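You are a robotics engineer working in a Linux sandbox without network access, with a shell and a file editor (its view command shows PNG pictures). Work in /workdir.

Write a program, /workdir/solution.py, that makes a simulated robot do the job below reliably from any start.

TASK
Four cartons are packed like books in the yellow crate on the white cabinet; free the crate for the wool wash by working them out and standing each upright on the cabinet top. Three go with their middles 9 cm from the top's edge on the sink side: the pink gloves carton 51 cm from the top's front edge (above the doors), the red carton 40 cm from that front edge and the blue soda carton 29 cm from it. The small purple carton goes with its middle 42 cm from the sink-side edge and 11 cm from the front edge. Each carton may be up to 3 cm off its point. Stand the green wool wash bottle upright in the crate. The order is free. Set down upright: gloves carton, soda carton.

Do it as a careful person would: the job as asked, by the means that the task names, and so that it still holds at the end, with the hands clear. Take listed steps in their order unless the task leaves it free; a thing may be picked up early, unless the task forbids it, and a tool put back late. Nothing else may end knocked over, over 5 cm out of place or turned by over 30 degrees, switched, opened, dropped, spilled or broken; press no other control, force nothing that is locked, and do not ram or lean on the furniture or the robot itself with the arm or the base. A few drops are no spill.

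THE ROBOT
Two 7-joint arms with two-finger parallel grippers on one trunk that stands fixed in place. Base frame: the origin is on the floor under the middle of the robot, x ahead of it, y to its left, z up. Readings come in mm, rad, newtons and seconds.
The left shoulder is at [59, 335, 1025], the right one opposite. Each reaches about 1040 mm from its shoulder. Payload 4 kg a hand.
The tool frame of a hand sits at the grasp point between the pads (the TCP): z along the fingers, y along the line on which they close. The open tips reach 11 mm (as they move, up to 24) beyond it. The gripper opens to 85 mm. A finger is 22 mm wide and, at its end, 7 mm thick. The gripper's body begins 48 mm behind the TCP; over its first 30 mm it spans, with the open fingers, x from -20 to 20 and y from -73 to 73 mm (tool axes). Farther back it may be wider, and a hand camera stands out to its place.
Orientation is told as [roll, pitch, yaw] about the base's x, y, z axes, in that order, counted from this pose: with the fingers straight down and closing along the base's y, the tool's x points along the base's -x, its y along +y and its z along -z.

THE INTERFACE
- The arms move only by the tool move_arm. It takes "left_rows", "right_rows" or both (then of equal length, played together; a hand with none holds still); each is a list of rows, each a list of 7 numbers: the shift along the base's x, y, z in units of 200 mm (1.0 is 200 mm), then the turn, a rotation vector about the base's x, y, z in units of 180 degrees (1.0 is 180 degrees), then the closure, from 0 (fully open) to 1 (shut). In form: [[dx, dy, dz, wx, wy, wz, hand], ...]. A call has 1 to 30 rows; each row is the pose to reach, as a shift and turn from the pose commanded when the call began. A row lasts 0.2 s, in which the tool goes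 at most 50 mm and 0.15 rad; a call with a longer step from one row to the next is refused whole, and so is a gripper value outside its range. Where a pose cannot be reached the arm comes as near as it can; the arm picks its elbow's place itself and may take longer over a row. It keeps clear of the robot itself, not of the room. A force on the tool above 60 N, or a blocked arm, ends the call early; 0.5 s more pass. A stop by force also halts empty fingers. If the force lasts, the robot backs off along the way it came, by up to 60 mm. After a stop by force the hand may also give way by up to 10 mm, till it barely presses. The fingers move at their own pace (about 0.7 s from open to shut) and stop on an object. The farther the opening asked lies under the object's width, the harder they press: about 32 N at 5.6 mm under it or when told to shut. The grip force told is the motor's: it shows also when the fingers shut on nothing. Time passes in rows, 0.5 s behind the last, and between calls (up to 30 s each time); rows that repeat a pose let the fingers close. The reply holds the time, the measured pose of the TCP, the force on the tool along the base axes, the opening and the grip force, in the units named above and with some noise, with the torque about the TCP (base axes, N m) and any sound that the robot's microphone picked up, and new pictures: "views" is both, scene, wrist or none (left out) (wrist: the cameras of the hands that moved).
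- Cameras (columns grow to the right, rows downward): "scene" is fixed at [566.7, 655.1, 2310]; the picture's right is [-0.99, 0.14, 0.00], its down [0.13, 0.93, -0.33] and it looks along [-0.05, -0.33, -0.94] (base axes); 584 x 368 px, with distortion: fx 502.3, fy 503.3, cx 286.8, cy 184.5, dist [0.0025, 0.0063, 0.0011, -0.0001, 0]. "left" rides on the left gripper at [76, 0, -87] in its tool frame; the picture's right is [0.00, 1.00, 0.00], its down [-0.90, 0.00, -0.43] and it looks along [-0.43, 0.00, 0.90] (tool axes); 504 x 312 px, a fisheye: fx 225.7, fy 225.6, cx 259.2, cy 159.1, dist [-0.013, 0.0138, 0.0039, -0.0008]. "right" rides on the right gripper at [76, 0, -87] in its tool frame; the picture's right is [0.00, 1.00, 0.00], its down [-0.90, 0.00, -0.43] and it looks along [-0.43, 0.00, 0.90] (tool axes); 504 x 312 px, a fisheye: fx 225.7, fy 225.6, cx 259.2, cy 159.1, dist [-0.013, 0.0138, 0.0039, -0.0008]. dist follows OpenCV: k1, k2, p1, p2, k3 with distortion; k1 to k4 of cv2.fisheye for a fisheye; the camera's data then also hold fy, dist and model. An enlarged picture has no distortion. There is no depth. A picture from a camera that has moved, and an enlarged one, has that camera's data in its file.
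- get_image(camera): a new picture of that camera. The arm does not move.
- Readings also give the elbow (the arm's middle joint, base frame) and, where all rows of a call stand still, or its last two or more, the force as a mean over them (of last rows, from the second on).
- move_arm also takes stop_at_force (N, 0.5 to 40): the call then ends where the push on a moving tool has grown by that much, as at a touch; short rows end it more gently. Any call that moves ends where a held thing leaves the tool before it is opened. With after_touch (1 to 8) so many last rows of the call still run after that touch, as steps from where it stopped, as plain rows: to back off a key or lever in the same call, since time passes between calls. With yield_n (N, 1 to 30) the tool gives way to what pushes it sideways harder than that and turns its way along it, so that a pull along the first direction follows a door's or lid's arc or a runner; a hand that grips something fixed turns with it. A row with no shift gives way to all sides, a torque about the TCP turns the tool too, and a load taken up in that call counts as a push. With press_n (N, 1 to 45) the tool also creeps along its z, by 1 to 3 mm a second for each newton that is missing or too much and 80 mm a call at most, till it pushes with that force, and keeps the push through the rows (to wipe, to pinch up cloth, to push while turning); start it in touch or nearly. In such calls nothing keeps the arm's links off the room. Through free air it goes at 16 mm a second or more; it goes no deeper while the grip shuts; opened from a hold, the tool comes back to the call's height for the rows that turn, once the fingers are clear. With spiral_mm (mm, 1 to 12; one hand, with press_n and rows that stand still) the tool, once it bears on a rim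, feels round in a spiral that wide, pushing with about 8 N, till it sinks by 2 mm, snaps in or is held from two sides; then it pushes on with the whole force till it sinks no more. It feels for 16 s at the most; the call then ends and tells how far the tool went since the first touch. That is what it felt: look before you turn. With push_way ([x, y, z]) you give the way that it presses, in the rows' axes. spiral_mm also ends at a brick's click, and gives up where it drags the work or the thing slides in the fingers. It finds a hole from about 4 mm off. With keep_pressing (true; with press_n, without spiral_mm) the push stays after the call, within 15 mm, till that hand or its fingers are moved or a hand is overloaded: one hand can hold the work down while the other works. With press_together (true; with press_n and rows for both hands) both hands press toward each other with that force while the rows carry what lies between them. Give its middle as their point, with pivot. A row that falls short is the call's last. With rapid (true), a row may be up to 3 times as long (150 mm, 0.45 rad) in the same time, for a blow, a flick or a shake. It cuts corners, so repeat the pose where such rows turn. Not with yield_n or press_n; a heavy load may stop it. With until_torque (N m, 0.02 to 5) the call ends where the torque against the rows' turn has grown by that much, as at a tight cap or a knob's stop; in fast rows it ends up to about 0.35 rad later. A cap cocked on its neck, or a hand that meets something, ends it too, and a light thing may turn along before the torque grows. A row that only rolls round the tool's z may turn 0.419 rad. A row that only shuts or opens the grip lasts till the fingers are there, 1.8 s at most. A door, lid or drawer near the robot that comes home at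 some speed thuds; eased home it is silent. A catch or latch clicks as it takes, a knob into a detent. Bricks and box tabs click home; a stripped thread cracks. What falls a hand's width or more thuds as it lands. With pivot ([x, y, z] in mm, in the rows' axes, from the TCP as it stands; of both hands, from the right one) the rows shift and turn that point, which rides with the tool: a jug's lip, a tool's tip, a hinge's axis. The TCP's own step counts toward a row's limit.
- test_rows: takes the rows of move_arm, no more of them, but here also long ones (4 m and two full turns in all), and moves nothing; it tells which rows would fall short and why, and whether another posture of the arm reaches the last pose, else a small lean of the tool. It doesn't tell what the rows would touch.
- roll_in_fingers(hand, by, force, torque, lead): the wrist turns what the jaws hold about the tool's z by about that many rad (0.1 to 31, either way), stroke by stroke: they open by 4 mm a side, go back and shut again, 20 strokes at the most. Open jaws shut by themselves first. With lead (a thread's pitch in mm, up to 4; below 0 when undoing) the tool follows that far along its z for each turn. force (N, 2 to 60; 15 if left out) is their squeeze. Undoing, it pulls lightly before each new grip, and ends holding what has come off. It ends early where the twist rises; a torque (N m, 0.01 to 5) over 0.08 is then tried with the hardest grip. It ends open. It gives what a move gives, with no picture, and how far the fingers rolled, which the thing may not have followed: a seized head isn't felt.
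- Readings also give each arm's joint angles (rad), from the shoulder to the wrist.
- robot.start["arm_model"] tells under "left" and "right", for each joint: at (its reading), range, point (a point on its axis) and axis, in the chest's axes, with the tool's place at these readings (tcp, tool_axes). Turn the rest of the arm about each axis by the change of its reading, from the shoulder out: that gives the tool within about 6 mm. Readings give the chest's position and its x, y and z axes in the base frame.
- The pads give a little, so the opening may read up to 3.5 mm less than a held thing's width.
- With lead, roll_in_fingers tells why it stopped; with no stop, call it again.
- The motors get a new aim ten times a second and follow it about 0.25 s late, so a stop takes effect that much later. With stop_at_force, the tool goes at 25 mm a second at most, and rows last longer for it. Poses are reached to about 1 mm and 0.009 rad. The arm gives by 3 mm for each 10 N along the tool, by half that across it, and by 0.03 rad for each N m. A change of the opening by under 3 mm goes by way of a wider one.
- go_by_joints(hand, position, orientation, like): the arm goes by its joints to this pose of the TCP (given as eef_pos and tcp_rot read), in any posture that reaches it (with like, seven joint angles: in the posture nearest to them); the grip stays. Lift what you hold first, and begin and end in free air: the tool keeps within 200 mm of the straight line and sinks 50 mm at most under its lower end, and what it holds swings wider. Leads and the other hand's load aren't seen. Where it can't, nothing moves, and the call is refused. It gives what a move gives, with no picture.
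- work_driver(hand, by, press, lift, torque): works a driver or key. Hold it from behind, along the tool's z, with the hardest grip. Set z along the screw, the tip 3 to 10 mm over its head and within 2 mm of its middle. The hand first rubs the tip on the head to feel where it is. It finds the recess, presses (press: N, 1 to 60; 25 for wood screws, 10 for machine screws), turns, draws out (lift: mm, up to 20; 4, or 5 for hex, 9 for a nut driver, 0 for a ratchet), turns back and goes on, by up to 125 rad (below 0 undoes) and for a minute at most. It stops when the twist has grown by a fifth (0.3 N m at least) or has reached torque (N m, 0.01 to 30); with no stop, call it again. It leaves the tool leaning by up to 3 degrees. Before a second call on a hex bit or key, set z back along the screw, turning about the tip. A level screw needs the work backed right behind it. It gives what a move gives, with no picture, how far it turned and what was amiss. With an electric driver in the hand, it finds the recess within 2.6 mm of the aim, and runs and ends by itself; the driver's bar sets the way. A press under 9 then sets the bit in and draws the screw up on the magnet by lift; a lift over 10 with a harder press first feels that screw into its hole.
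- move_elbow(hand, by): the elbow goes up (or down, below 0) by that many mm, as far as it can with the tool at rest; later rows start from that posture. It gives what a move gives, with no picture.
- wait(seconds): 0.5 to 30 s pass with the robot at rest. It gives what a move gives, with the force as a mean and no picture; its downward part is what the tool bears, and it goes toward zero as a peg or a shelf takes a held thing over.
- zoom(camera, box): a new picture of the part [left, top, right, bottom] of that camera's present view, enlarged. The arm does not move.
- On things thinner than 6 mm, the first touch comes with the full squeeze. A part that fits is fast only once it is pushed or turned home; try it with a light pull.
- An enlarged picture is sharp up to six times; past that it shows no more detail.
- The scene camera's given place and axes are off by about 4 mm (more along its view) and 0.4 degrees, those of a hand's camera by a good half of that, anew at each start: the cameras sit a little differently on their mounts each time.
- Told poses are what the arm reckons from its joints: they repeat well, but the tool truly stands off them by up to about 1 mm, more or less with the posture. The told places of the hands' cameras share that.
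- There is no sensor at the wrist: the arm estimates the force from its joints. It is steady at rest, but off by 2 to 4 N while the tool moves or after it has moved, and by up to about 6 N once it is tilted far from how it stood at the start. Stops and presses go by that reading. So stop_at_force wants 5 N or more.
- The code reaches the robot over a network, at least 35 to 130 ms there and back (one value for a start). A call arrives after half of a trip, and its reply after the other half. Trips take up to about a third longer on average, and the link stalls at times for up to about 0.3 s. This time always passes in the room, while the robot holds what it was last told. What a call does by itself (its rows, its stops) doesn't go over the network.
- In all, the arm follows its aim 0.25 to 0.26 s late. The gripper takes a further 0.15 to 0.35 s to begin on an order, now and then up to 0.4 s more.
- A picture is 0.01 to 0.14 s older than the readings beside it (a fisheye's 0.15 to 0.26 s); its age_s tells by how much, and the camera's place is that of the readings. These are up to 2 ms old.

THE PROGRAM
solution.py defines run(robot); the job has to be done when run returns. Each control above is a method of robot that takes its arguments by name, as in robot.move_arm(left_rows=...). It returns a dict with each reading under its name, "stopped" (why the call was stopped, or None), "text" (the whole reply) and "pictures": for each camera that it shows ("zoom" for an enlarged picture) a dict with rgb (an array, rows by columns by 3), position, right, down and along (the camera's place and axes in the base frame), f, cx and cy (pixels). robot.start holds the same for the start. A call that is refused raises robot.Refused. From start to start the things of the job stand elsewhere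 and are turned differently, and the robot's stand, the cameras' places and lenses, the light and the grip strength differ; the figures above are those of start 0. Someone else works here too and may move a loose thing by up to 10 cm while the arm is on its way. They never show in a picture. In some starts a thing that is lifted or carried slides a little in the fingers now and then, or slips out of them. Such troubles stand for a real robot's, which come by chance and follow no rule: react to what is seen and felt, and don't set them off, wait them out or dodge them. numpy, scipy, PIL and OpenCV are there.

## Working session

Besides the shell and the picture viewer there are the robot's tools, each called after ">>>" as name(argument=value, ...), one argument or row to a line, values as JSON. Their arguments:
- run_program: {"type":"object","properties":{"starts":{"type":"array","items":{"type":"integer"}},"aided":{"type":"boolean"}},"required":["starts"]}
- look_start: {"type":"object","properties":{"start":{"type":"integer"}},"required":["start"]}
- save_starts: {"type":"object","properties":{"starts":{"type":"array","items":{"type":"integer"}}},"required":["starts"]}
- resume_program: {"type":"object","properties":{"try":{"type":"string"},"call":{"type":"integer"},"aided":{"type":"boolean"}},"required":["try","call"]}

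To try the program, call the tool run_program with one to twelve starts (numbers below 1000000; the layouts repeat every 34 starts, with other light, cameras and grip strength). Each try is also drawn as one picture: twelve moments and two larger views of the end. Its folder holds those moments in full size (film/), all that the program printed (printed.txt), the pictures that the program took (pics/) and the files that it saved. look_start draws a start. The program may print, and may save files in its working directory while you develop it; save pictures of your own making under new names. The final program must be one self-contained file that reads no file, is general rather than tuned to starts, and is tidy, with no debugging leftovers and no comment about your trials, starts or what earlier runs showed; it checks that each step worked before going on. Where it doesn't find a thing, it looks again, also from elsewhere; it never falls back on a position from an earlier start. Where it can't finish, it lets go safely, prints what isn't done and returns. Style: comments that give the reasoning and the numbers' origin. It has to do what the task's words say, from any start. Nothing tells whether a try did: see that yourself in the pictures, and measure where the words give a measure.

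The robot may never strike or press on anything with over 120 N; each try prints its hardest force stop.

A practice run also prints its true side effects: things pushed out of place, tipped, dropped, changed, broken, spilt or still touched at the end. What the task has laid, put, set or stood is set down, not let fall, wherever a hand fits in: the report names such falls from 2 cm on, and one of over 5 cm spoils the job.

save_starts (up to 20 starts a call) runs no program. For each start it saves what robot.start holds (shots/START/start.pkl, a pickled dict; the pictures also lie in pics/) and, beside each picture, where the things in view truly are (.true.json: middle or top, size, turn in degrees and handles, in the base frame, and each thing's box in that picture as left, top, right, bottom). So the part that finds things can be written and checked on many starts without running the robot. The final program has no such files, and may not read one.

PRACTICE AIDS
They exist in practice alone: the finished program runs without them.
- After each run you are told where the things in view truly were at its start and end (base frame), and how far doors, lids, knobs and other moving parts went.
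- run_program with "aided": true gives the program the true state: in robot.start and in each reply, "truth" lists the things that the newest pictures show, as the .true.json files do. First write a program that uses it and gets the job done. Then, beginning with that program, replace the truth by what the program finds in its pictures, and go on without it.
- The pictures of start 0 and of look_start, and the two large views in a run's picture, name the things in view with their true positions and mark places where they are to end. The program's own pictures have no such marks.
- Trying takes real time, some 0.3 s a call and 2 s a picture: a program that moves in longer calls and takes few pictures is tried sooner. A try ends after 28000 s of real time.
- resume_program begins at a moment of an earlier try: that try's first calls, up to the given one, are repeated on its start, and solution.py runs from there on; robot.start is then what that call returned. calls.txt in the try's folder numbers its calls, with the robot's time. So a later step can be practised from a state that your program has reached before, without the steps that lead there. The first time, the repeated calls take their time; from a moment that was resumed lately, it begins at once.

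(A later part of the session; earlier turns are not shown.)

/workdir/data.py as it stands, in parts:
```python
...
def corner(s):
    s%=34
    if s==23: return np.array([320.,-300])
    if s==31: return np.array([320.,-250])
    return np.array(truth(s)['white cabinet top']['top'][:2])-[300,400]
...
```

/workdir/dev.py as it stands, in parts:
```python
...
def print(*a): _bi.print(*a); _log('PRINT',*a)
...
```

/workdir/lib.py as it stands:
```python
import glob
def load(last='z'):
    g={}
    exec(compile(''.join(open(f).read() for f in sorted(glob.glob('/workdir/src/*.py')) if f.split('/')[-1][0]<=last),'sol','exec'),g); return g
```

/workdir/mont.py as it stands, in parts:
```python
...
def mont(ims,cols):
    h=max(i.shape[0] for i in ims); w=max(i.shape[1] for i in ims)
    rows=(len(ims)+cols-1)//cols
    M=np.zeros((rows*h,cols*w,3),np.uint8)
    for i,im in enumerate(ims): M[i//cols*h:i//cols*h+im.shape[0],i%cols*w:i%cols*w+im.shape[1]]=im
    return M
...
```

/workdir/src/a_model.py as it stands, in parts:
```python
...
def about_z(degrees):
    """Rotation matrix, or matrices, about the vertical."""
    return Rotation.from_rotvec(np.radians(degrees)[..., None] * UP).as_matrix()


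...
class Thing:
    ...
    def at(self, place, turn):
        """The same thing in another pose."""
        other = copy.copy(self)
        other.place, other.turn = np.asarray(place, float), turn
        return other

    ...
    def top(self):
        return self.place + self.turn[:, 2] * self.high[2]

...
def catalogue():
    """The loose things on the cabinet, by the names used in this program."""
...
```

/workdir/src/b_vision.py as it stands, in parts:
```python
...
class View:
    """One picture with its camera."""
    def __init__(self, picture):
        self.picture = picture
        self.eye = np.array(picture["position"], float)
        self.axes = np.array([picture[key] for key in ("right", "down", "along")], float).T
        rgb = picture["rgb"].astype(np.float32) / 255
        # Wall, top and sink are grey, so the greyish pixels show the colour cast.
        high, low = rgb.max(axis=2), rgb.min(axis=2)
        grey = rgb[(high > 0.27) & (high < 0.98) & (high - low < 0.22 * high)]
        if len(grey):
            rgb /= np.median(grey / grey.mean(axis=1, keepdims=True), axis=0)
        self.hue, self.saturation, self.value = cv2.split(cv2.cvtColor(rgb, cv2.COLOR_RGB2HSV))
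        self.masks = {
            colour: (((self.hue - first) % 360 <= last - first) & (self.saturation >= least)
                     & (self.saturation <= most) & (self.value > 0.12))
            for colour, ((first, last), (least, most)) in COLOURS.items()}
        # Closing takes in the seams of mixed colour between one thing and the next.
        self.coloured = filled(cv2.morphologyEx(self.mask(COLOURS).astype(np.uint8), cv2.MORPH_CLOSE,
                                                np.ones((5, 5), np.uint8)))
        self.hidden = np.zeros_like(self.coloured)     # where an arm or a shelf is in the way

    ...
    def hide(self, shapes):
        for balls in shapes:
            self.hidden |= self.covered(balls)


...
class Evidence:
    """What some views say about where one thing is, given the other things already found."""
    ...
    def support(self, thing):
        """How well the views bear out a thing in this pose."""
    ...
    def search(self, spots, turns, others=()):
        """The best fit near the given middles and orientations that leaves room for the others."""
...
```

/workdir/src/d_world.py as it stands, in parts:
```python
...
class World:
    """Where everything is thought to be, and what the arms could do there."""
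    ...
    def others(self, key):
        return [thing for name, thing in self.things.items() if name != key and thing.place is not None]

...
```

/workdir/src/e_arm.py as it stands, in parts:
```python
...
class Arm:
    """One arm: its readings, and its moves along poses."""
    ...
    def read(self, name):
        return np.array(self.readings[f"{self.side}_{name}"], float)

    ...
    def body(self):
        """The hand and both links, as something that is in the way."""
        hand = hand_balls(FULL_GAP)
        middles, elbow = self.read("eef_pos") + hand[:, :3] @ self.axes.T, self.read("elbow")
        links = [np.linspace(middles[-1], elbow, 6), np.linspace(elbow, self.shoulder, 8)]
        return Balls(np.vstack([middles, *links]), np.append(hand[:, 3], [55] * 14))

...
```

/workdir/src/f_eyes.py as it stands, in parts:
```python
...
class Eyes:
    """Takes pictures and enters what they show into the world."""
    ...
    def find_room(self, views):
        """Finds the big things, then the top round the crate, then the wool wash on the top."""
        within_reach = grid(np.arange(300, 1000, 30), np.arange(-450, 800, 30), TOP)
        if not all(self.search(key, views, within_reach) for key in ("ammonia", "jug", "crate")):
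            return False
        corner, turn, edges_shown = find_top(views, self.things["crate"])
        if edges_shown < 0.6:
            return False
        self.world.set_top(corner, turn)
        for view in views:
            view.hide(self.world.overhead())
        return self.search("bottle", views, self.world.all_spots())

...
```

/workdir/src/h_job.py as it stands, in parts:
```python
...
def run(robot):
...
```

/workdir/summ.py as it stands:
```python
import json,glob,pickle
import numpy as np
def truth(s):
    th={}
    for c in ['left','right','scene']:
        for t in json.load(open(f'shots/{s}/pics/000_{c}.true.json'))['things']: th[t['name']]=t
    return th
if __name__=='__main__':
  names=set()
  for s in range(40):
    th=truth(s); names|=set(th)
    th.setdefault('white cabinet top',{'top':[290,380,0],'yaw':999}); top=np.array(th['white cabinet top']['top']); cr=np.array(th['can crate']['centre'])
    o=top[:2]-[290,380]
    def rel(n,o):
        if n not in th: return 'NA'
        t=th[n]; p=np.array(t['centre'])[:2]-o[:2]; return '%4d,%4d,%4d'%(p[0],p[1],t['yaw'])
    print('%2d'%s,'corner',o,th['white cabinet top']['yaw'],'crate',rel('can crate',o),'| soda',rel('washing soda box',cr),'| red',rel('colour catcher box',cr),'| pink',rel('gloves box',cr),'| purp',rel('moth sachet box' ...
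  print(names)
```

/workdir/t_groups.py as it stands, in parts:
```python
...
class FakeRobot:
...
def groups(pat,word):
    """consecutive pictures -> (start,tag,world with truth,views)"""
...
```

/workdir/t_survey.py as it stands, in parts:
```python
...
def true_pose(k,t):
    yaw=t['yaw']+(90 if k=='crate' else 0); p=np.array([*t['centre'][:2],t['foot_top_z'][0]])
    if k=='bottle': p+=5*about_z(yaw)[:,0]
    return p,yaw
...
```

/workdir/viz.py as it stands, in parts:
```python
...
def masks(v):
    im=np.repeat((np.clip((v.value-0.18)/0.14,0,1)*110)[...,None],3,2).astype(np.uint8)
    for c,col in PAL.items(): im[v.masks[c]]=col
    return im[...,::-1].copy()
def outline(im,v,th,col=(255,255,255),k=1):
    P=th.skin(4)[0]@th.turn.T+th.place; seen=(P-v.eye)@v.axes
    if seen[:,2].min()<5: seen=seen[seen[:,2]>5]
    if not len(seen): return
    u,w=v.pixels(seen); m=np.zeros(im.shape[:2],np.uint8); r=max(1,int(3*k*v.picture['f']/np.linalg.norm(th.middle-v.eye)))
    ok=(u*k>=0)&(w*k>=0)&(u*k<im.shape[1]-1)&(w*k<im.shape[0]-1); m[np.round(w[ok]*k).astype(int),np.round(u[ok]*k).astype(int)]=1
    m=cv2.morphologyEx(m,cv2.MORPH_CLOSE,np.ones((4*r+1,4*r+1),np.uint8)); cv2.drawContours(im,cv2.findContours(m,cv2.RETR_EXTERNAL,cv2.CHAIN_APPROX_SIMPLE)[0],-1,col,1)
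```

```bash
cd /workdir && grep -n "search\|top \|NOTICED\|PRINT" runs/015_start159/log.txt | cut -c1-200 | head -30; echo; grep -n "search\|top \|NOTICED\|PRINT\|locate\|plan" runs/015_start140/log.txt | cut -c1-200 | head -70; cat data.py t_survey.py viz.py mont.py
```

```text
9: 24.4    search find_room True ammonia err [ 53.5 110.6] y0 lean 0/0 sup 0.90 den 0.03
10: 24.4    search find_room True jug err [1.5 1.3] y2 lean 0/0 OLD sup 0.50 den 0.08
11: 24.4    search find_room True crate err [-1.5  5.1] y0 lean 0/0 sup 0.46 den 0.12
12: 24.4    search find_room True bottle err [7.5 2.3 0. ] y-5 lean 0/0 sup 0.79 den 0.25
13: 24.4    top [ 320.5 -296.9  870. ] 0.00
17: 37.0    search look_into_crate True pink err [-0.7  2.5  0. ] y0 lean 0/0 sup 1.00 den 0.02
18: 37.0    search look_into_crate True blue err [ 0.8 -0.2  0. ] y0 lean 0/0 sup 0.57 den 0.09
19: 37.0    search look_into_crate True red err [0.2 3.8 0. ] y-1 lean 0/0 sup 0.94 den 0.06
20: 37.0    search look_into_crate True purple err [-0.4  1.7  0. ] y0 lean 0/0 sup 0.83 den 0.00
25: 47.2    NOTICED ammonia err [0.1 3.2] y0 lean 0/0 shift [ -53. -107.    0.]
129:244.4 PRINT Trouble: the wool wash bottle slipped out of the fingers.
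152:294.6 PRINT Done: the cartons stand at their points and the wool wash in the crate.

9: 22.1    search find_room True ammonia err [1.2 3. ] y0 lean 0/0 OLD sup 0.66 den 0.05
10: 22.1    search find_room True jug err [-1.   4.5] y6 lean 0/0 sup 0.74 den 0.06
11: 22.1    search find_room True crate err [-1.  5.] y0 lean 0/0 sup 0.45 den 0.17
12: 22.1    search find_room True bottle err [-1.5  7.9  0. ] y19 lean 0/0 sup 0.85 den 0.12
13: 22.1    top [ 317. -248.  870.] 0.00
17: 34.5    search look_into_crate True pink err [-0.9  2.6  0. ] y0 lean 0/0 sup 1.00 den 0.01
18: 34.5    search look_into_crate True blue err [-2.   0.6  0. ] y0 lean 0/0 sup 0.69 den 0.09
19: 34.5    search look_into_crate True red err [-1.2  2.9  0. ] y0 lean 0/0 sup 0.98 den 0.07
20: 34.5    search look_into_crate True purple err [-0.6  1.6  0. ] y0 lean 0/0 sup 0.67 den 0.00
23: 40.4    plan right 19 [ 434.3  -52.4 1050.6   -0.3   35. ] d27 [ 822.3 -166.1 1046.6   13.    35. ]
25: 43.9    locate pink err [0.3 1.8 0. ] y0 lean 0/0 sup 0.99 den 0.00 miss 400
27: 46.1    locate pink err [1.3 1.4 0. ] y0 lean 0/0 sup 1.00 den 0.00 miss 399
40: 71.0    locate pink err [0.8 2.2 0. ] y0 lean 0/0 sup 1.00 den 0.00 miss 7
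43: 77.7    plan right 18 [ 471.2   55.7 1044.3   -0.7   25. ] d23 [ 605.9 -160.6 1040.3   68.    25. ]
45: 81.3    locate blue err [1.7 0.9 0. ] y0 lean 0/0 sup 0.99 den 0.00 miss 249
47: 83.5    locate blue err [1.1 1.4 0. ] y0 lean 0/0 sup 1.00 den 0.00 miss 250
65:116.9    locate blue err [0.2 1.8 0. ] y0 lean 0/0 sup 1.00 den 0.00 miss 0
68:123.6    plan right 26 [ 436.    -8.1 1008.7   -0.6   20. ] d40 [ 715.8 -167.6 1004.7   65.1   20. ]
70:127.5    locate red err [1.4 1.8 0. ] y0 lean 0/0 sup 0.99 den 0.00 miss 314
72:130.4    locate red err [1.4 2.6 0. ] y0 lean 0/0 sup 1.00 den 0.00 miss 314
82:146.7    locate red err [1.8 1.3 0. ] y0 lean 0/0 sup 1.00 den 0.00 miss 313
84:146.7 PRINT Trouble: the red carton has slid in the fingers.
88:152.3    search look_into_crate True red err [1.  1.7 0. ] y1 lean 0/0 sup 0.85 den 0.00
89:152.3    search look_into_crate True purple err [4.2 0.7 0. ] y1 lean 0/0 sup 0.63 den 0.05
92:157.1    plan right 28 [ 438.2   -3.4 1013.6    1.1   35. ] d34 [ 722.  -162.4 1009.6   65.1   35. ]
94:161.0    locate red err [1.2 1.6 0. ] y0 lean 0/0 sup 0.99 den 0.00 miss 314
96:163.2    locate red err [1.6 1.5 0. ] y0 lean 0/0 sup 1.00 den 0.00 miss 314
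106:179.2    locate red err [0.  2.8 0. ] y0 lean 0/0 sup 1.00 den 0.00 miss 316
108:179.2 PRINT Trouble: the red carton has slid in the fingers.
112:184.9    search look_into_crate True red err [-0.3  2.2  0. ] y1 lean 0/0 sup 0.83 den 0.00
113:184.9    search look_into_crate True purple err [5.3 0.7 0. ] y0 lean 0/0 sup 0.66 den 0.05
116:189.8    plan right 26 [ 439.9   -0.9 1008.7    2.    20. ] d40 [ 715.8 -167.6 1004.7   65.1   20. ]
118:193.2    locate red err [0.5 2.  0. ] y0 lean 0/0 sup 0.99 den 0.00 miss 315
120:195.4    locate red err [0.8 1.6 0. ] y0 lean 0/0 sup 1.00 den 0.00 miss 314
133:221.9    locate red err [-0.3  1.4  0. ] y0 lean 0/0 sup 0.98 den 0.00 miss 6
136:228.3    plan right 9 [443.8 -96.3 997.9  -0.1  10. ] d40 [426.1 170.8 993.9  54.3  10. ]
138:231.8    NOTICED red err [27.3 -7.8  0. ] y-68 lean 0/0 shift [28. -9.  0.]
139:231.8    locate purple err [0.7 2.2 0. ] y0 lean 0/0 sup 0.97 den 0.00 miss 267
142:237.0    plan right 9 [439.3 -94.7 997.9  -0.1  10. ] d40 [426.1 170.8 993.9  54.3  10. ]
144:240.3    locate purple err [2.  1.5 0. ] y0 lean 0/0 sup 0.99 den 0.00 miss 267
146:242.6    locate purple err [1.2 1.7 0. ] y0 lean 0/0 sup 0.95 den 0.04 miss 267
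158:266.9    locate purple err [-0.1  1.4  0. ] y0 lean 0/0 sup 0.97 den 0.03 miss 0
164:271.9 PRINT Trouble: no clear way to move the red carton.
169:273.4 PRINT Trouble: no clear way to move the red carton.
174:274.9 PRINT Trouble: no clear way to move the red carton.
176:276.9    plan right 9 [ 870.1  -66.9 1117.    18.3   65. ] d53 [ 432.6  -40.1 1121.    18.2   65. ]
178:282.0    NOTICED red err [2.6 0.5 0. ] y2 lean 0/0 shift [-25.   8.   0.]
179:282.0    locate bottle err [1.9 4.3 0. ] y13 lean 0/0 sup 0.90 den 0.04 
182:287.0    plan right 10 [ 873.3  -69.9 1117.    13.    65. ] d53 [ 432.6  -40.1 1121.    18.2   65. ]
184:292.0    locate bottle err [0.9 3.2 0. ] y8 lean 0/0 sup 0.89 den 0.03 
186:294.2    locate bottle err [0.1 3.3 0. ] y11 lean 0/0 sup 0.90 den 0.03 
199:322.9    locate bottle err [-1.1  1.5  0. ] y11 lean 0/0 sup 0.93 den 0.00 
202:330.5 PRINT Done: the cartons stand at their points and the wool wash in the crate.
"""Offline data: every saved picture with the truth that goes with it."""
import pickle,glob,json,numpy as np
N={'pink':'gloves box','red':'colour catcher box','blue':'washing soda box','purple':'moth sachet box','bottle':'wool wash bottle','crate':'can crate','ammonia':'ammonia bottle','jug':'bleach jug'}
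K={v:k for k,v in N.items()}
from summ import truth
def corner(s):
    s%=34
    if s==23: return np.array([320.,-300])
    if s==31: return np.array([320.,-250])
    return np.array(truth(s)['white cabinet top']['top'][:2])-[300,400]
def layout(s): return {K[n]:t for n,t in truth(s%34).items() if n in K}
def shots():
    for s in range(40):
        st=pickle.load(open(f'shots/{s}/start.pkl','rb'))
        for c,p in st['pictures'].items(): yield dict(start=s,tag='start',cam=c,pic=p,T=layout(s),rep=st,seen=set(layout(s)))
def run(d):
    s=int(d.split('start')[1]); T=layout(s); last={}
    for i,(tag,r) in enumerate(pickle.load(open(d+'/log.pkl','rb'))):
        seen=set(); last={**last,**r}
        for t in r.get('truth',[]) or []:
            if t['name'] in K and 'centre' in t: T={**T,K[t['name']]:t}; seen.add(K[t['name']])
        for c,p in (r.get('pictures') or {}).items(): yield dict(start=s,tag=tag,cam=c,pic=p,T=T,rep=last,seen=seen,i=i,dir=d)
def runs(pat):
    for d in sorted(glob.glob('runs/'+pat)):
        if glob.glob(d+'/log.pkl'): yield from run(d)
import lib,sys,time; globals().update(lib.load('b'))
from data import *
def true_pose(k,t):
    yaw=t['yaw']+(90 if k=='crate' else 0); p=np.array([*t['centre'][:2],t['foot_top_z'][0]])
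    if k=='bottle': p+=5*about_z(yaw)[:,0]
    return p,yaw
if __name__=='__main__':
  for d in sorted(glob.glob('runs/008*'))+['runs/007_start%d'%s for s in (102,109,112,116)]:
    D=[x for x in run(d) if x['tag'] in('down','over') or (x['tag']=='start' and x['cam']!='scene')]; s=D[0]['start']; T=layout(s)
    t0=time.time(); V=[View(x['pic']) for x in D]; C=catalogue(); out=[]; found=[]
    for k,th in C.items():
        z=TOP+th.high[2]/2+(FLOOR if k in GOALS else 0)
        if k in('crate','ammonia','jug'): spots=grid(np.arange(300,1000,30),np.arange(-450,800,30),z)
        elif k in GOALS: spots=grid(np.arange(-80,81,15),np.arange(-110,111,10),0)+[*C['crate'].place[:2],z]
        else: spots=grid(np.arange(30,600,22),np.arange(30,800,22),0)+[*o[:2],z]
        E=Evidence(th,V,found); sc,C[k]=E.search(spots,about_z(np.arange(0,180,30.) if k!='ammonia' else np.zeros(1)),found); found.append(C[k])
        p,yaw=true_pose(k,T[k]); e=C[k].place-p
        out.append('%s %d,%d,%d (%.1f %.2f)'%(k[:3],*e[:2].round(),wrap(C[k].yaw-yaw,180) if k!='ammonia' else 0,*E.support(C[k])))
        if k=='crate':
            t1=time.time(); o,R,sh=find_top(V,C[k]); out.append('TOP %d,%d,%.2f sh%.1f %.1fs'%(*(o[:2]-corner(s)).round(),np.degrees(np.arcsin(R[1,0])),sh,time.time()-t1))
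    print(s,'%.0fs'%(time.time()-t0),' | '.join(out),flush=True)
import cv2,numpy as np
PAL={'pink':(255,130,190),'red':(220,0,0),'blue':(0,60,255),'purple':(130,0,200),'green':(0,200,0),'lemon':(255,255,150),'yellow':(230,160,0)}
def masks(v):
    im=np.repeat((np.clip((v.value-0.18)/0.14,0,1)*110)[...,None],3,2).astype(np.uint8)
    for c,col in PAL.items(): im[v.masks[c]]=col
    return im[...,::-1].copy()
def outline(im,v,th,col=(255,255,255),k=1):
    P=th.skin(4)[0]@th.turn.T+th.place; seen=(P-v.eye)@v.axes
    if seen[:,2].min()<5: seen=seen[seen[:,2]>5]
    if not len(seen): return
    u,w=v.pixels(seen); m=np.zeros(im.shape[:2],np.uint8); r=max(1,int(3*k*v.picture['f']/np.linalg.norm(th.middle-v.eye)))
    ok=(u*k>=0)&(w*k>=0)&(u*k<im.shape[1]-1)&(w*k<im.shape[0]-1); m[np.round(w[ok]*k).astype(int),np.round(u[ok]*k).astype(int)]=1
    m=cv2.morphologyEx(m,cv2.MORPH_CLOSE,np.ones((4*r+1,4*r+1),np.uint8)); cv2.drawContours(im,cv2.findContours(m,cv2.RETR_EXTERNAL,cv2.CHAIN_APPROX_SIMPLE)[0],-1,col,1)
import sys,cv2,numpy as np
def mont(ims,cols):
    h=max(i.shape[0] for i in ims); w=max(i.shape[1] for i in ims)
    rows=(len(ims)+cols-1)//cols
    M=np.zeros((rows*h,cols*w,3),np.uint8)
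    for i,im in enumerate(ims): M[i//cols*h:i//cols*h+im.shape[0],i%cols*w:i%cols*w+im.shape[1]]=im
    return M
if __name__=='__main__':
    out,cols,d=sys.argv[1],int(sys.argv[2]),sys.argv[3]
    ims=[]
    for n in sys.argv[4:]:
        im=cv2.imread(f'{d}/{n}.png'); cv2.putText(im,n,(5,18),0,0.6,(0,0,255),2); ims.append(im)
    cv2.imwrite(out,mont(ims,cols))
```

```bash
cd /workdir && cat > t_159.py <<'E'
from t_groups import *
from viz import outline,masks; from mont import mont
X=list(run('runs/015_start159'))
for x in X[:9]: print(x['i'],x['tag'],x['cam'],x['T']['ammonia']['centre'],x['T']['jug']['centre'],'ammonia' in x['seen'])
ims=[]
C=catalogue()
for x in X[:5]:
    v=View(x['pic']); im=v.picture['rgb'][...,::-1].copy(); m=masks(v)
    p,y=true_pose('ammonia',x['T']['ammonia'])
    for i in (im,m):
        outline(i,v,C['ammonia'].at(p,np.eye(3)),(0,255,0)); outline(i,v,C['ammonia'].at(p+[53,110,0],np.eye(3)),(255,0,255))
    ims+=[im,m]
cv2.imwrite('v/a.png',mont(ims,4))
E
python3 t_159.py
```

```text
6  left [588.0, 5.0, 1028.0] [664.0, 103.0, 1053.0] True
7  right [588.0, 5.0, 1028.0] [664.0, 103.0, 1053.0] True
10  left [588.0, 5.0, 1028.0] [664.0, 103.0, 1053.0] True
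11  right [588.0, 5.0, 1028.0] [664.0, 103.0, 1053.0] True
12  scene [588.0, 5.0, 1028.0] [664.0, 103.0, 1053.0] True
16 look_into_crate right [588.0, 5.0, 1028.0] [664.0, 103.0, 1053.0] True
21 pink/approach right [588.0, 5.0, 1028.0] [664.0, 103.0, 1053.0] True
22 pink/approach left [588.0, 5.0, 1028.0] [664.0, 103.0, 1053.0] True
23 pink/approach scene [588.0, 5.0, 1028.0] [664.0, 103.0, 1053.0] True
```

View /workdir/v/a.png

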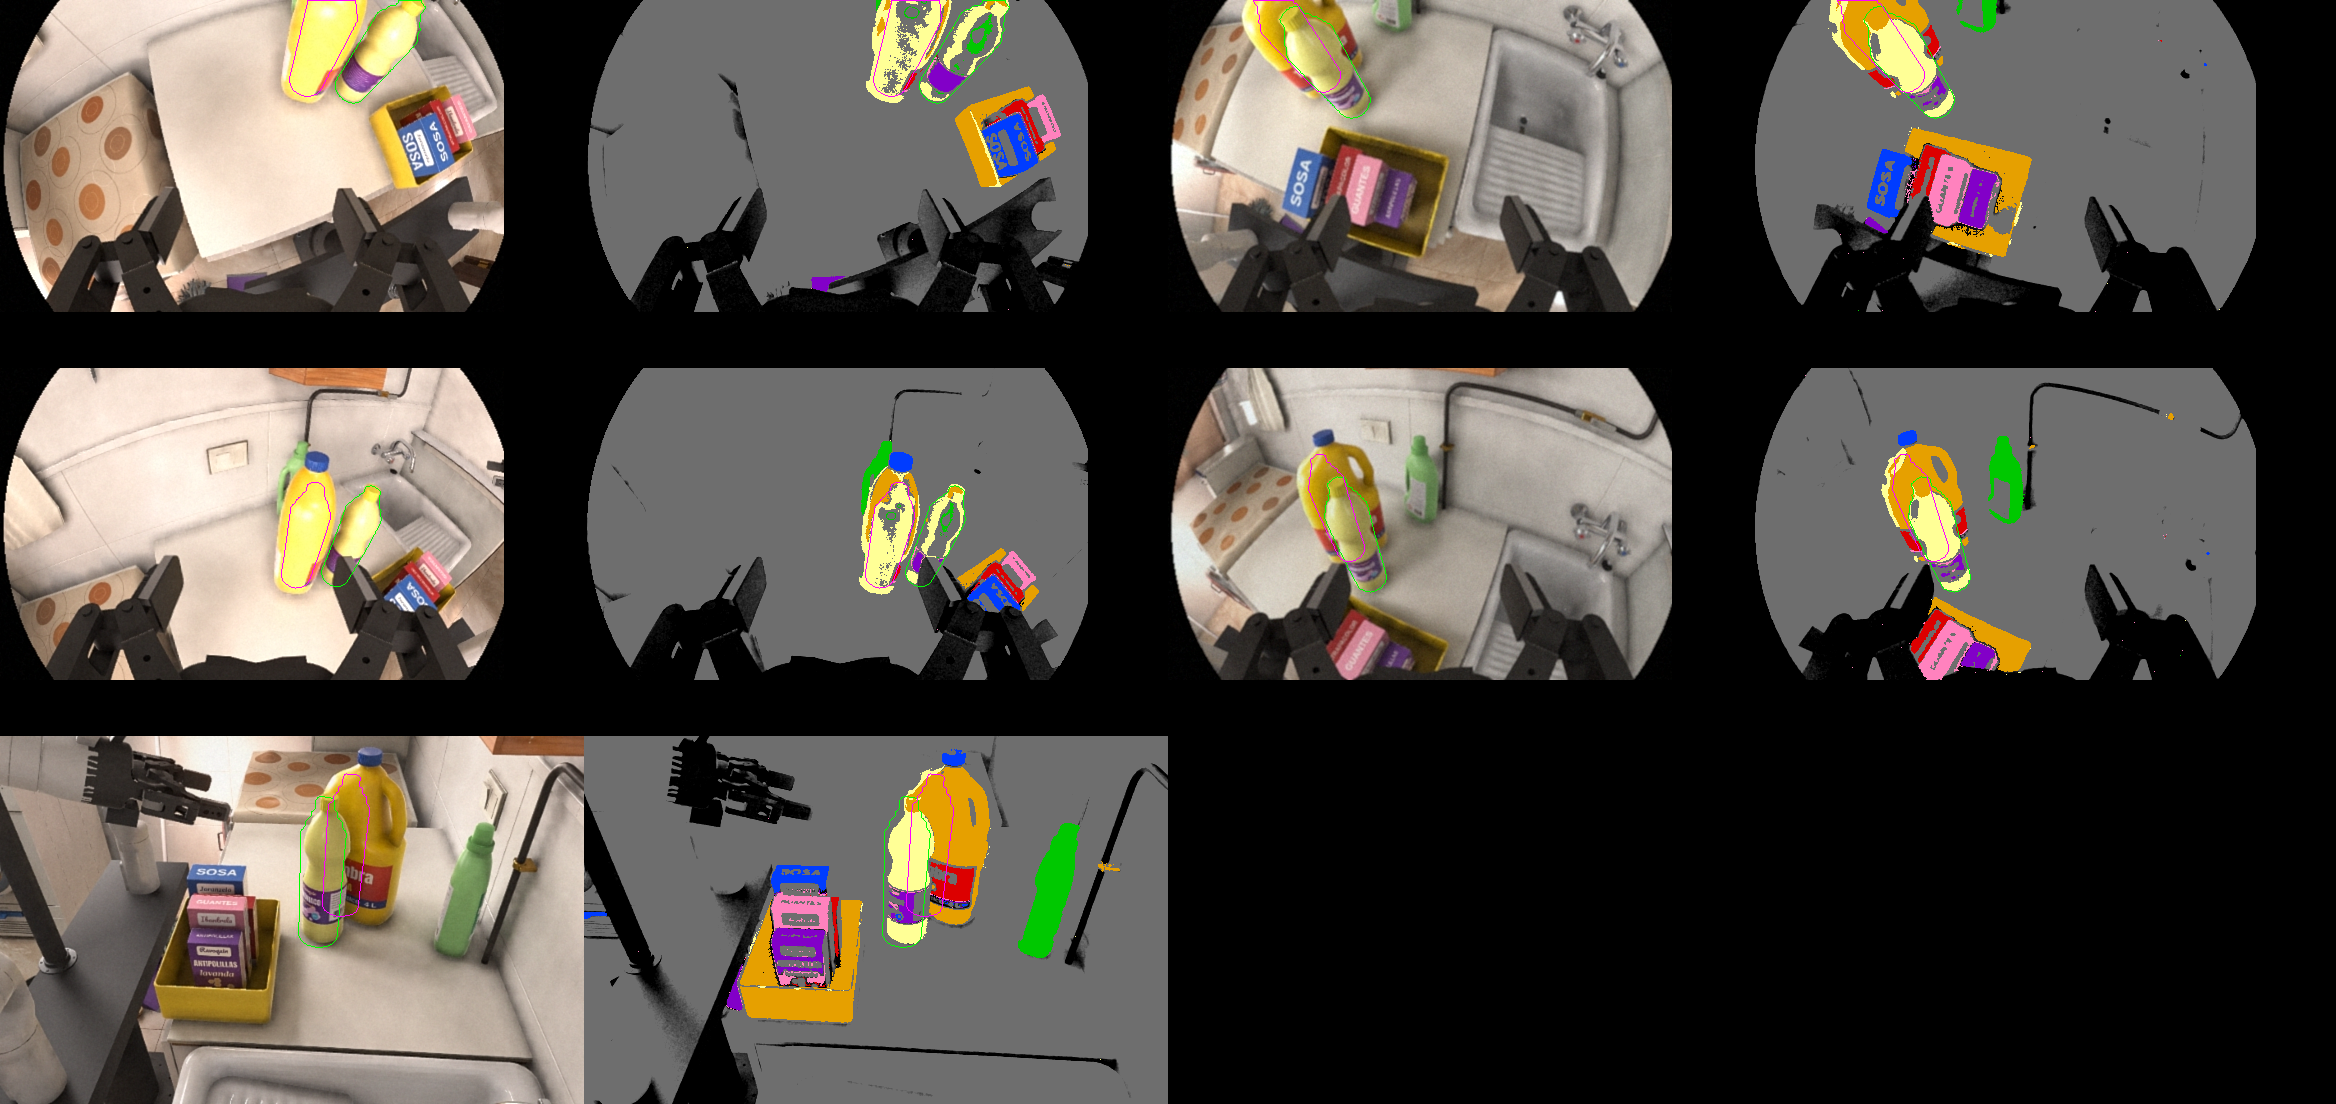

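```bash
cd /workdir && cat > t_140.py <<'E'
from t_groups import *
from viz import outline,masks; from mont import mont
ims=[]
for g in groups('015_start140',lambda g:len(g)==3 and 'purple/approach' in g[0]['tag']):
    W=g['W']; th=W.things['red']; bad=th.at(th.place+[27,-8,0],about_z(th.yaw-68))
    for v in g['V']:
        E=Evidence(th,[v],W.others('red')); print(v.cam,np.round(E.support(th),4),np.round(E.support(bad),4),np.round(E.support(th.at(th.place,about_z(th.yaw+180))),4))
        im=v.picture['rgb'][...,::-1].copy(); m=masks(v); m[v.hidden]//=2
        im=cv2.resize(im,None,fx=1.5,fy=1.5); m=cv2.resize(m,None,fx=1.5,fy=1.5)
        for i in (im,m):
            outline(i,v,th,(0,255,0),1.5); outline(i,v,bad,(255,0,255),1.5)
        ims+=[im,m]
    break
cv2.imwrite('v/a.png',mont(ims,2))
E
python3 t_140.py; cat t_notice2.py
```

```text
right [0. 0. 0.] [0. 0. 0.] [0. 0. 0.]
left [0.3546 0.52   0.0083] [0.2969 0.5518 0.0071] [0.3142 0.5722 0.0083]
scene [0.7446 0.1357 0.0111] [0.3849 0.2323 0.0087] [0.5489 0.2808 0.0044]
import pickle,numpy as np
R=sum((pickle.load(open(f'v/notice{i}.pkl','rb')) for i in(1,2)),[])
def show(r): 
    print('%2d %3d %-16s %-7s d%3d den %.2f'%(r['s'],r['i'],r['tag'],r['k'],r['d'],r['den']),'' if 'new' not in r else 'gain %.2f sup %.2f/%.2f err %d shift %d'%(r['new'][0]/(r['old'][0]+1e-9),*r['sup'],r['err'],r['shift']))
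N=[r for r in R if r['d']==0]; print('still',len(N),'searched',sum('new' in r for r in N))
for r in sorted([r for r in N if 'new' in r and r['shift']>12],key=lambda r:-r['new'][0]/(r['old'][0]+1e-9))[:14]: show(r)
M=[r for r in R if r['d']>0]; print('moved',len(M))
for G,D in((1.1,.2),(1.2,.2),(1.3,.2),(1.2,.25),(1.3,.25),(1.5,.25)):
  for S in (0.2,0.35):
    acc=lambda r:'new' in r and r['den']>D and r['new'][0]>G*r['old'][0] and r['sup'][0]>S and r['sup'][1]<0.35 and r['shift']>15
    print(G,D,S,'false',sum(map(acc,N)),'found',sum(acc(r) and r['err']<15 for r in M),'wrong',sum(acc(r) and r['err']>=15 for r in M),'worse',sum(acc(r) and r['err']>=r['d'] for r in M),'missed>40',sum(not acc(r) and r['d']>40 for r in M))
acc=lambda r:'new' in r and r['den']>.2 and r['new'][0]>1.2*r['old'][0] and r['sup'][0]>.2 and r['sup'][1]<0.35 and r['shift']>15
for r in M:
    if (not acc(r) and r['d']>45) or (acc(r) and r['err']>15): show(r)
```

View /workdir/v/a.png

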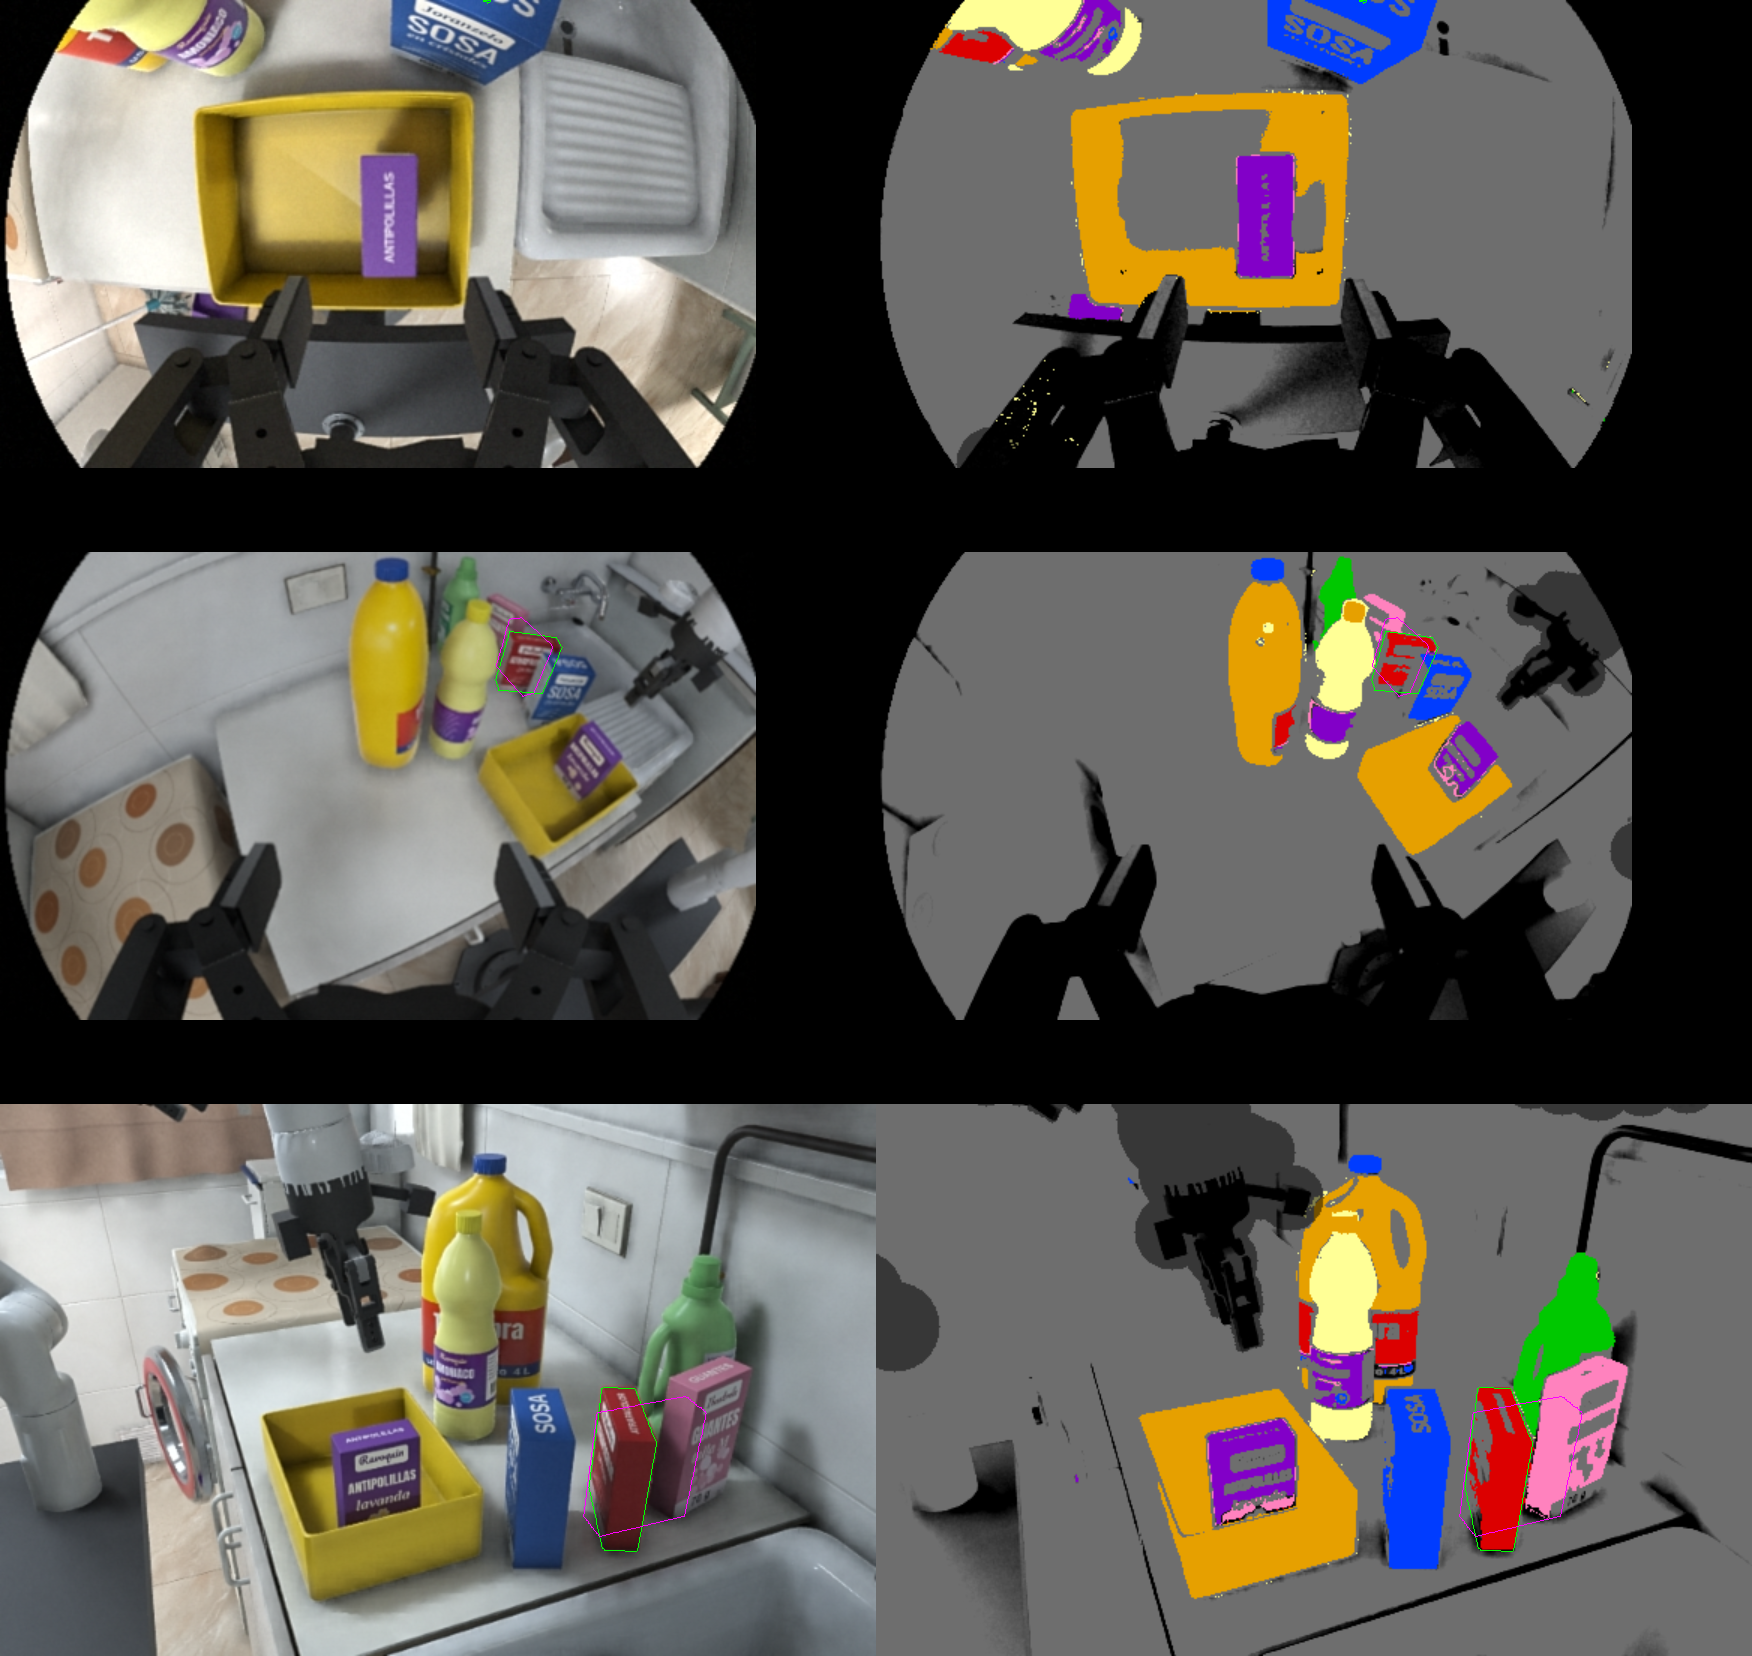

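```bash
cd /workdir && cat t_notice.py; cat rep.py; grep -n "F \[" runs/015_start142/log.txt | awk '{print}' | python3 -c "
import sys,re
for l in sys.stdin:
    m=re.search(r'F \[\s*(-?\d+)\s+(-?\d+)\s+(-?\d+)',l); x,y,z=map(int,m.groups())
    if (x*x+y*y)**.5>5: print(l[:190].rstrip())
"; grep -h "locate" runs/015_start148/log.txt runs/015_start158/log.txt | grep bottle
```

```text
from t_groups import *
import time
rng=np.random.default_rng(int(sys.argv[1]))
def tally(E,th):
    yes=no=tot=0;most=0
    for v in E.views:
        votes,ang=E.votes(v,th.place[None],th.turn[None],5); y=(ang*(votes>0.5)).sum(); yes+=y; no+=(ang*(votes<-0.7)).sum(); tot+=ang.sum(); most=max(most,y/(ang.sum()+1e-9))
    return yes,no,tot,most
R=[]
for g in groups(sys.argv[2],lambda g:any(x['cam']=='scene' for x in g) and g[0]['tag']):
    W=g['W']; true=dict(W.things)
    for k,th in true.items():
        W.things[k]=th.at(th.place+[*rng.normal(0,2.5,2),0],about_z(th.yaw+rng.normal(0,12 if k in('bottle','jug') else 2)))
    for k,th in dict(W.things).items():
        if k in W.packed() or true[k].place[2]>880 or g['tag']==k: continue
        for moved in(0,1):
            if moved and rng.random()<0.6: continue
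            d=rng.uniform(20,100)*moved; a=rng.uniform(0,360); old=th.at(th.place+d*about_z(a)[:,0],th.turn)
            if moved and k!='crate' and min(o.distance(probe_points(old)+[0,0,10]).min() for n,o in W.things.items() if n!=k and not(n=='crate' and W.in_crate(th.place)))<0: continue
            E=Evidence(old,g['V'],W.others(k)); sup=E.support(old); rec=dict(s=g['s'],i=g['i'],tag=g['tag'],k=k,d=d,old=tally(E,old),den=sup[1])
            if sup[1]>0.15:
                turns=about_z(old.yaw+np.arange(0.0,360 if th.carton else 180,30))
                sc,fit=E.search(W.spots_round(old.place,120,20)+th.high[2]/2*UP,turns,W.others(k))
                rec.update(new=tally(E,fit),sup=E.support(fit),err=np.linalg.norm((fit.place-true[k].place)[:2]),shift=np.linalg.norm((fit.place-old.place)[:2]),sc=sc,sc0=E.agreement(old.place[None],old.turn[None],6)[0])
            R.append(rec)
pickle.dump(R,open('v/notice%s.pkl'%sys.argv[1],'wb')); print(len(R))
"""rep.py pat: one line per run: misses, troubles, notices, things moved by others."""
import sys,glob,re,subprocess
for d in sorted(glob.glob('runs/'+sys.argv[1]),key=lambda d:int(d.split('start')[1])):
    t=open(d+'/log.txt').read(); s=int(d.split('start')[1])
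    err=[max(abs(float(x)) for x in m.split()[:2]) for m in re.findall(r'locate \w+ err \[([^\]]*)\]',t)]
    F=[max(abs(int(x)) for x in m.split()[:2]) for m in re.findall(r' F \[([^\]]*)\]',t)]
    print(s,'L%d'%(s%34),t.strip().split('\n')[-1].split()[0],'loc%.0f'%max(err or [0]),'Fxy%d'%max(F or [0]),' '.join(k[:3]+h[0].upper() for k,h in re.findall(r'#\d+ (\w+)/lift (\w)',t)),'held-up'*('held up' in t),re.findall(r'NOTICED.*',t),'TEST%d'%t.count('TEST') if 'TEST' in t else '')
26: 48.0 #25 bottle/approach r 5 [ 733  -95 1145] 19/60 F [-5 -1  1] g 78.1 0.1 q [ 0.4  0.4  0.1  1.6 -0.2  0.2  0.2]
29: 53.5 #28 bottle/grasp r 1 [ 777  -80 1118] 20/60 F [-5 -1  1] g 48.8 29.5 q [ 0.3  0.5  0.   1.5 -0.2  0.1  0.2]
36: 64.1 #35 bottle/let_go r 1 [ 794   10 1119] 37/60 F [-5  2  0] g 72.3 0.0 q [ 0.1  0.7 -0.4  1.2 -0.3  0.3  0.6]
37: 65.8 #36 bottle/let_go r 6 [ 756  -20 1146] 37/61 F [-5 -2  1] g 72.3 0.0 q [ 0.   0.6 -0.5  1.4 -0.3  0.3  0.6]
41: 74.1 #41 pink/approach/choose/make_ready r 0 [ 500  -40 1300] 25/45 F [-6  0  2] g 72.3 0.0 q [ 0.4  0.  -0.3  1.3  0.2  1.  -0.3]
43: 77.6 #43 pink/approach r 7 [ 355  -90 1187] 0/40 F [-7  0  0] g 60.5 0.1 q [ 0.4 -0.2 -0.6  1.7  0.6  1.2 -1.2]
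56:101.6 #61 pink/let_go r 1 [ 824 -158 1046] 13/40 F [-5  1  1] g 54.1 0.1 q [ 0.1  0.7 -0.3  1.   0.3  0.7 -0.2]
57:103.4 #62 pink/let_go r 6 [ 824 -158 1102] 13/40 F [-5  2 -2] g 54.1 0.0 q [ 0.1  0.7 -0.3  0.9  0.3  0.9 -0.1]
63:115.5 #69 blue/approach r 7 [ 422   16 1194] 0/20 F [-5  1  0] g 74.9 0.0 q [ 0.8  0.3 -0.2  1.1  0.3  1.6 -1. ]
122:220.2 #138 red r 2 [ 725 -160 1065] 55/20 F [-5  3 -1] g 39.7 11.5 q [ 0.1  0.8 -0.3  0.7 -0.1  1.4  0.8]
130:232.4 #149 purple/approach/choose/make_ready r 10 [ 500  -40 1300] 25/45 F [-5  1  0] g 54.1 0.0 q [ 0.4  0.  -0.3  1.3  0.2  1.  -0.3]
131:234.1 #150 purple/approach/choose/make_ready r 0 [ 500  -40 1300] 25/45 F [-5  1  1] g 54.1 0.1 q [ 0.4  0.  -0.3  1.3  0.2  1.  -0.3]
157:277.7 #184 bottle/grasp r 1 [ 799   13 1118] 40/60 F [-6 -1  3] g 48.8 29.9 q [ 0.1  0.7 -0.4  1.2 -0.4  0.3  0.7]
226.7    locate bottle err [-3.7  8.   0. ] y21 lean 0/0 sup 0.81 den 0.13 
228.7    locate bottle err [-3.   3.6  0. ] y16 lean 0/0 sup 0.90 den 0.09 
251.4    locate bottle err [-2.7  2.6  0. ] y2 lean 0/0 sup 0.90 den 0.00 
202.0    locate bottle err [1.8 0.9 0. ] y32 lean 0/0 sup 0.78 den 0.13 
204.3    locate bottle err [0.9 1.  0. ] y24 lean 0/0 sup 0.84 den 0.10 
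235.4    locate bottle err [-0.1 -0.2  0. ] y6 lean 0/0 sup 0.86 den 0.00 
```

```bash
cd /workdir && cp -r src /tmp/src_015 && python3 - <<'E'
import re
def sub(f,a,b):
    t=open(f).read(); assert t.count(a)==1,(f,a,t.count(a)); open(f,'w').write(t.replace(a,b))
sub('src/b_vision.py',"""            rgb /= np.median(grey / grey.mean(axis=1, keepdims=True), axis=0)
""","""            cast = np.median(grey / grey.mean(axis=1, keepdims=True), axis=0)
            rgb = np.minimum(rgb / cast, 1 / cast.max())     # overexposed channels stay equal
""")
sub('src/f_eyes.py',"""        if not all(self.search(key, views, within_reach) for key in ("ammonia", "jug", "crate")):
""","""        # In glare the jug looks as pale as the ammonia, so each is sought again with the other known.
        if not all(self.search(key, views, within_reach) for key in ("jug", "ammonia", "jug", "crate")):
""")
E
cat > t_survey2.py <<'E'
"""find_room on the survey views of all runs, optionally with one hand's pictures brightened/darkened"""
import sys,time
from t_groups import *
part,gain=int(sys.argv[1]),float(sys.argv[2])
D=[d for d in sorted(glob.glob('runs/01*')) if glob.glob(d+'/log.pkl')]
seen=set(); n=0
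for d in D:
    s=int(d.split('start')[1])
    if s in seen: continue
    X=[x for x in run(d) if x['tag']==''][:5]
    if len(X)<5: continue
    seen.add(s); n+=1
    if n%2!=part: continue
    st=pickle.load(open(f'shots/{s%34}/start.pkl','rb')); V=[]
    for x in X:
        arms=[Arm(FakeRobot(st),{**st,**x['rep']},a) for a in('left','right')]
        p=dict(x['pic'])
        if gain!=1 and x['cam']==('left','right')[s%2]: p['rgb']=np.clip(p['rgb']*gain,0,255).astype(np.uint8)
        v=View(p); v.hide([a.body() for a in arms if a.side!=x['cam']]); V.append(v)
    W=World({a.side:a.shoulder for a in arms}); E=Eyes(None,arms,W); t0=time.time(); ok=E.find_room(V); out=[]
    for k in('ammonia','jug','crate','bottle'):
        th=W.things[k]
        if th.place is None: out.append(k[:3]+' none'); continue
        p,y=true_pose(k,X[0]['T'][k]); e=np.linalg.norm((th.place-p)[:2]); out.append('%s %d%s'%(k[:3],e,'!!!' if e>14 else ''))
    print(s,ok,*out,'top',(W.top.place[:2]-corner(s)).round() if W.top.place is not None else None,'%.1fs'%(time.time()-t0),flush=True)
E
export OMP_NUM_THREADS=1; (python3 t_survey2.py 0 1 > v/s0.txt &  python3 t_survey2.py 1 1 > v/s1.txt; wait); cat v/s0.txt v/s1.txt
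```

```text
11 True amm 0 jug 2 cra 1 bot 5 top [-4.  6.] 4.8s
21 True amm 2 jug 2 cra 1 bot 5 top [-3.  2.] 4.5s
7 True amm 0 jug 3 cra 4 bot 1 top [-2.  3.] 4.8s
47 True amm 4 jug 2 cra 3 bot 3 top [-4. -2.] 5.0s
70 True amm 5 jug 5 cra 3 bot 2 top [-5.  3.] 4.9s
96 True amm 3 jug 4 cra 4 bot 4 top [-4.  2.] 5.2s
139 True amm 5 jug 6 cra 7 bot 6 top [-1.  4.] 5.3s
142 True amm 1 jug 0 cra 3 bot 5 top [-1.  3.] 5.0s
148 True amm 3 jug 5 cra 4 bot 7 top [-5.  3.] 5.4s
151 True amm 4 jug 6 cra 3 bot 2 top [-2.  4.] 5.4s
155 True amm 4 jug 11 cra 4 bot 3 top [-3.  1.] 5.7s
159 True amm 1 jug 2 cra 5 bot 8 top [1. 3.] 5.9s
10 True amm 2 jug 6 cra 5 bot 2 top [-0.  1.] 5.0s
16 True amm 2 jug 7 cra 1 bot 6 top [4. 1.] 4.8s
32 True amm 5 jug 0 cra 3 bot 9 top [2. 5.] 5.0s
43 True amm 1 jug 6 cra 1 bot 6 top [-2.  2.] 4.9s
63 True amm 6 jug 10 cra 3 bot 6 top [-8.  5.] 4.8s
93 True amm 5 jug 9 cra 4 bot 4 top [-5.  2.] 4.8s
137 True amm 2 jug 5 cra 3 bot 4 top [-3.  4.] 5.0s
140 True amm 3 jug 4 cra 5 bot 8 top [-3.  2.] 5.4s
144 True amm 1 jug 3 cra 2 bot 4 top [1. 5.] 5.8s
150 True amm 5 jug 8 cra 6 bot 1 top [-8.  3.] 5.3s
153 True amm 4 jug 4 cra 4 bot 5 top [-4.  3.] 5.5s
158 True amm 1 jug 3 cra 3 bot 3 top [-5.  6.] 5.7s
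```

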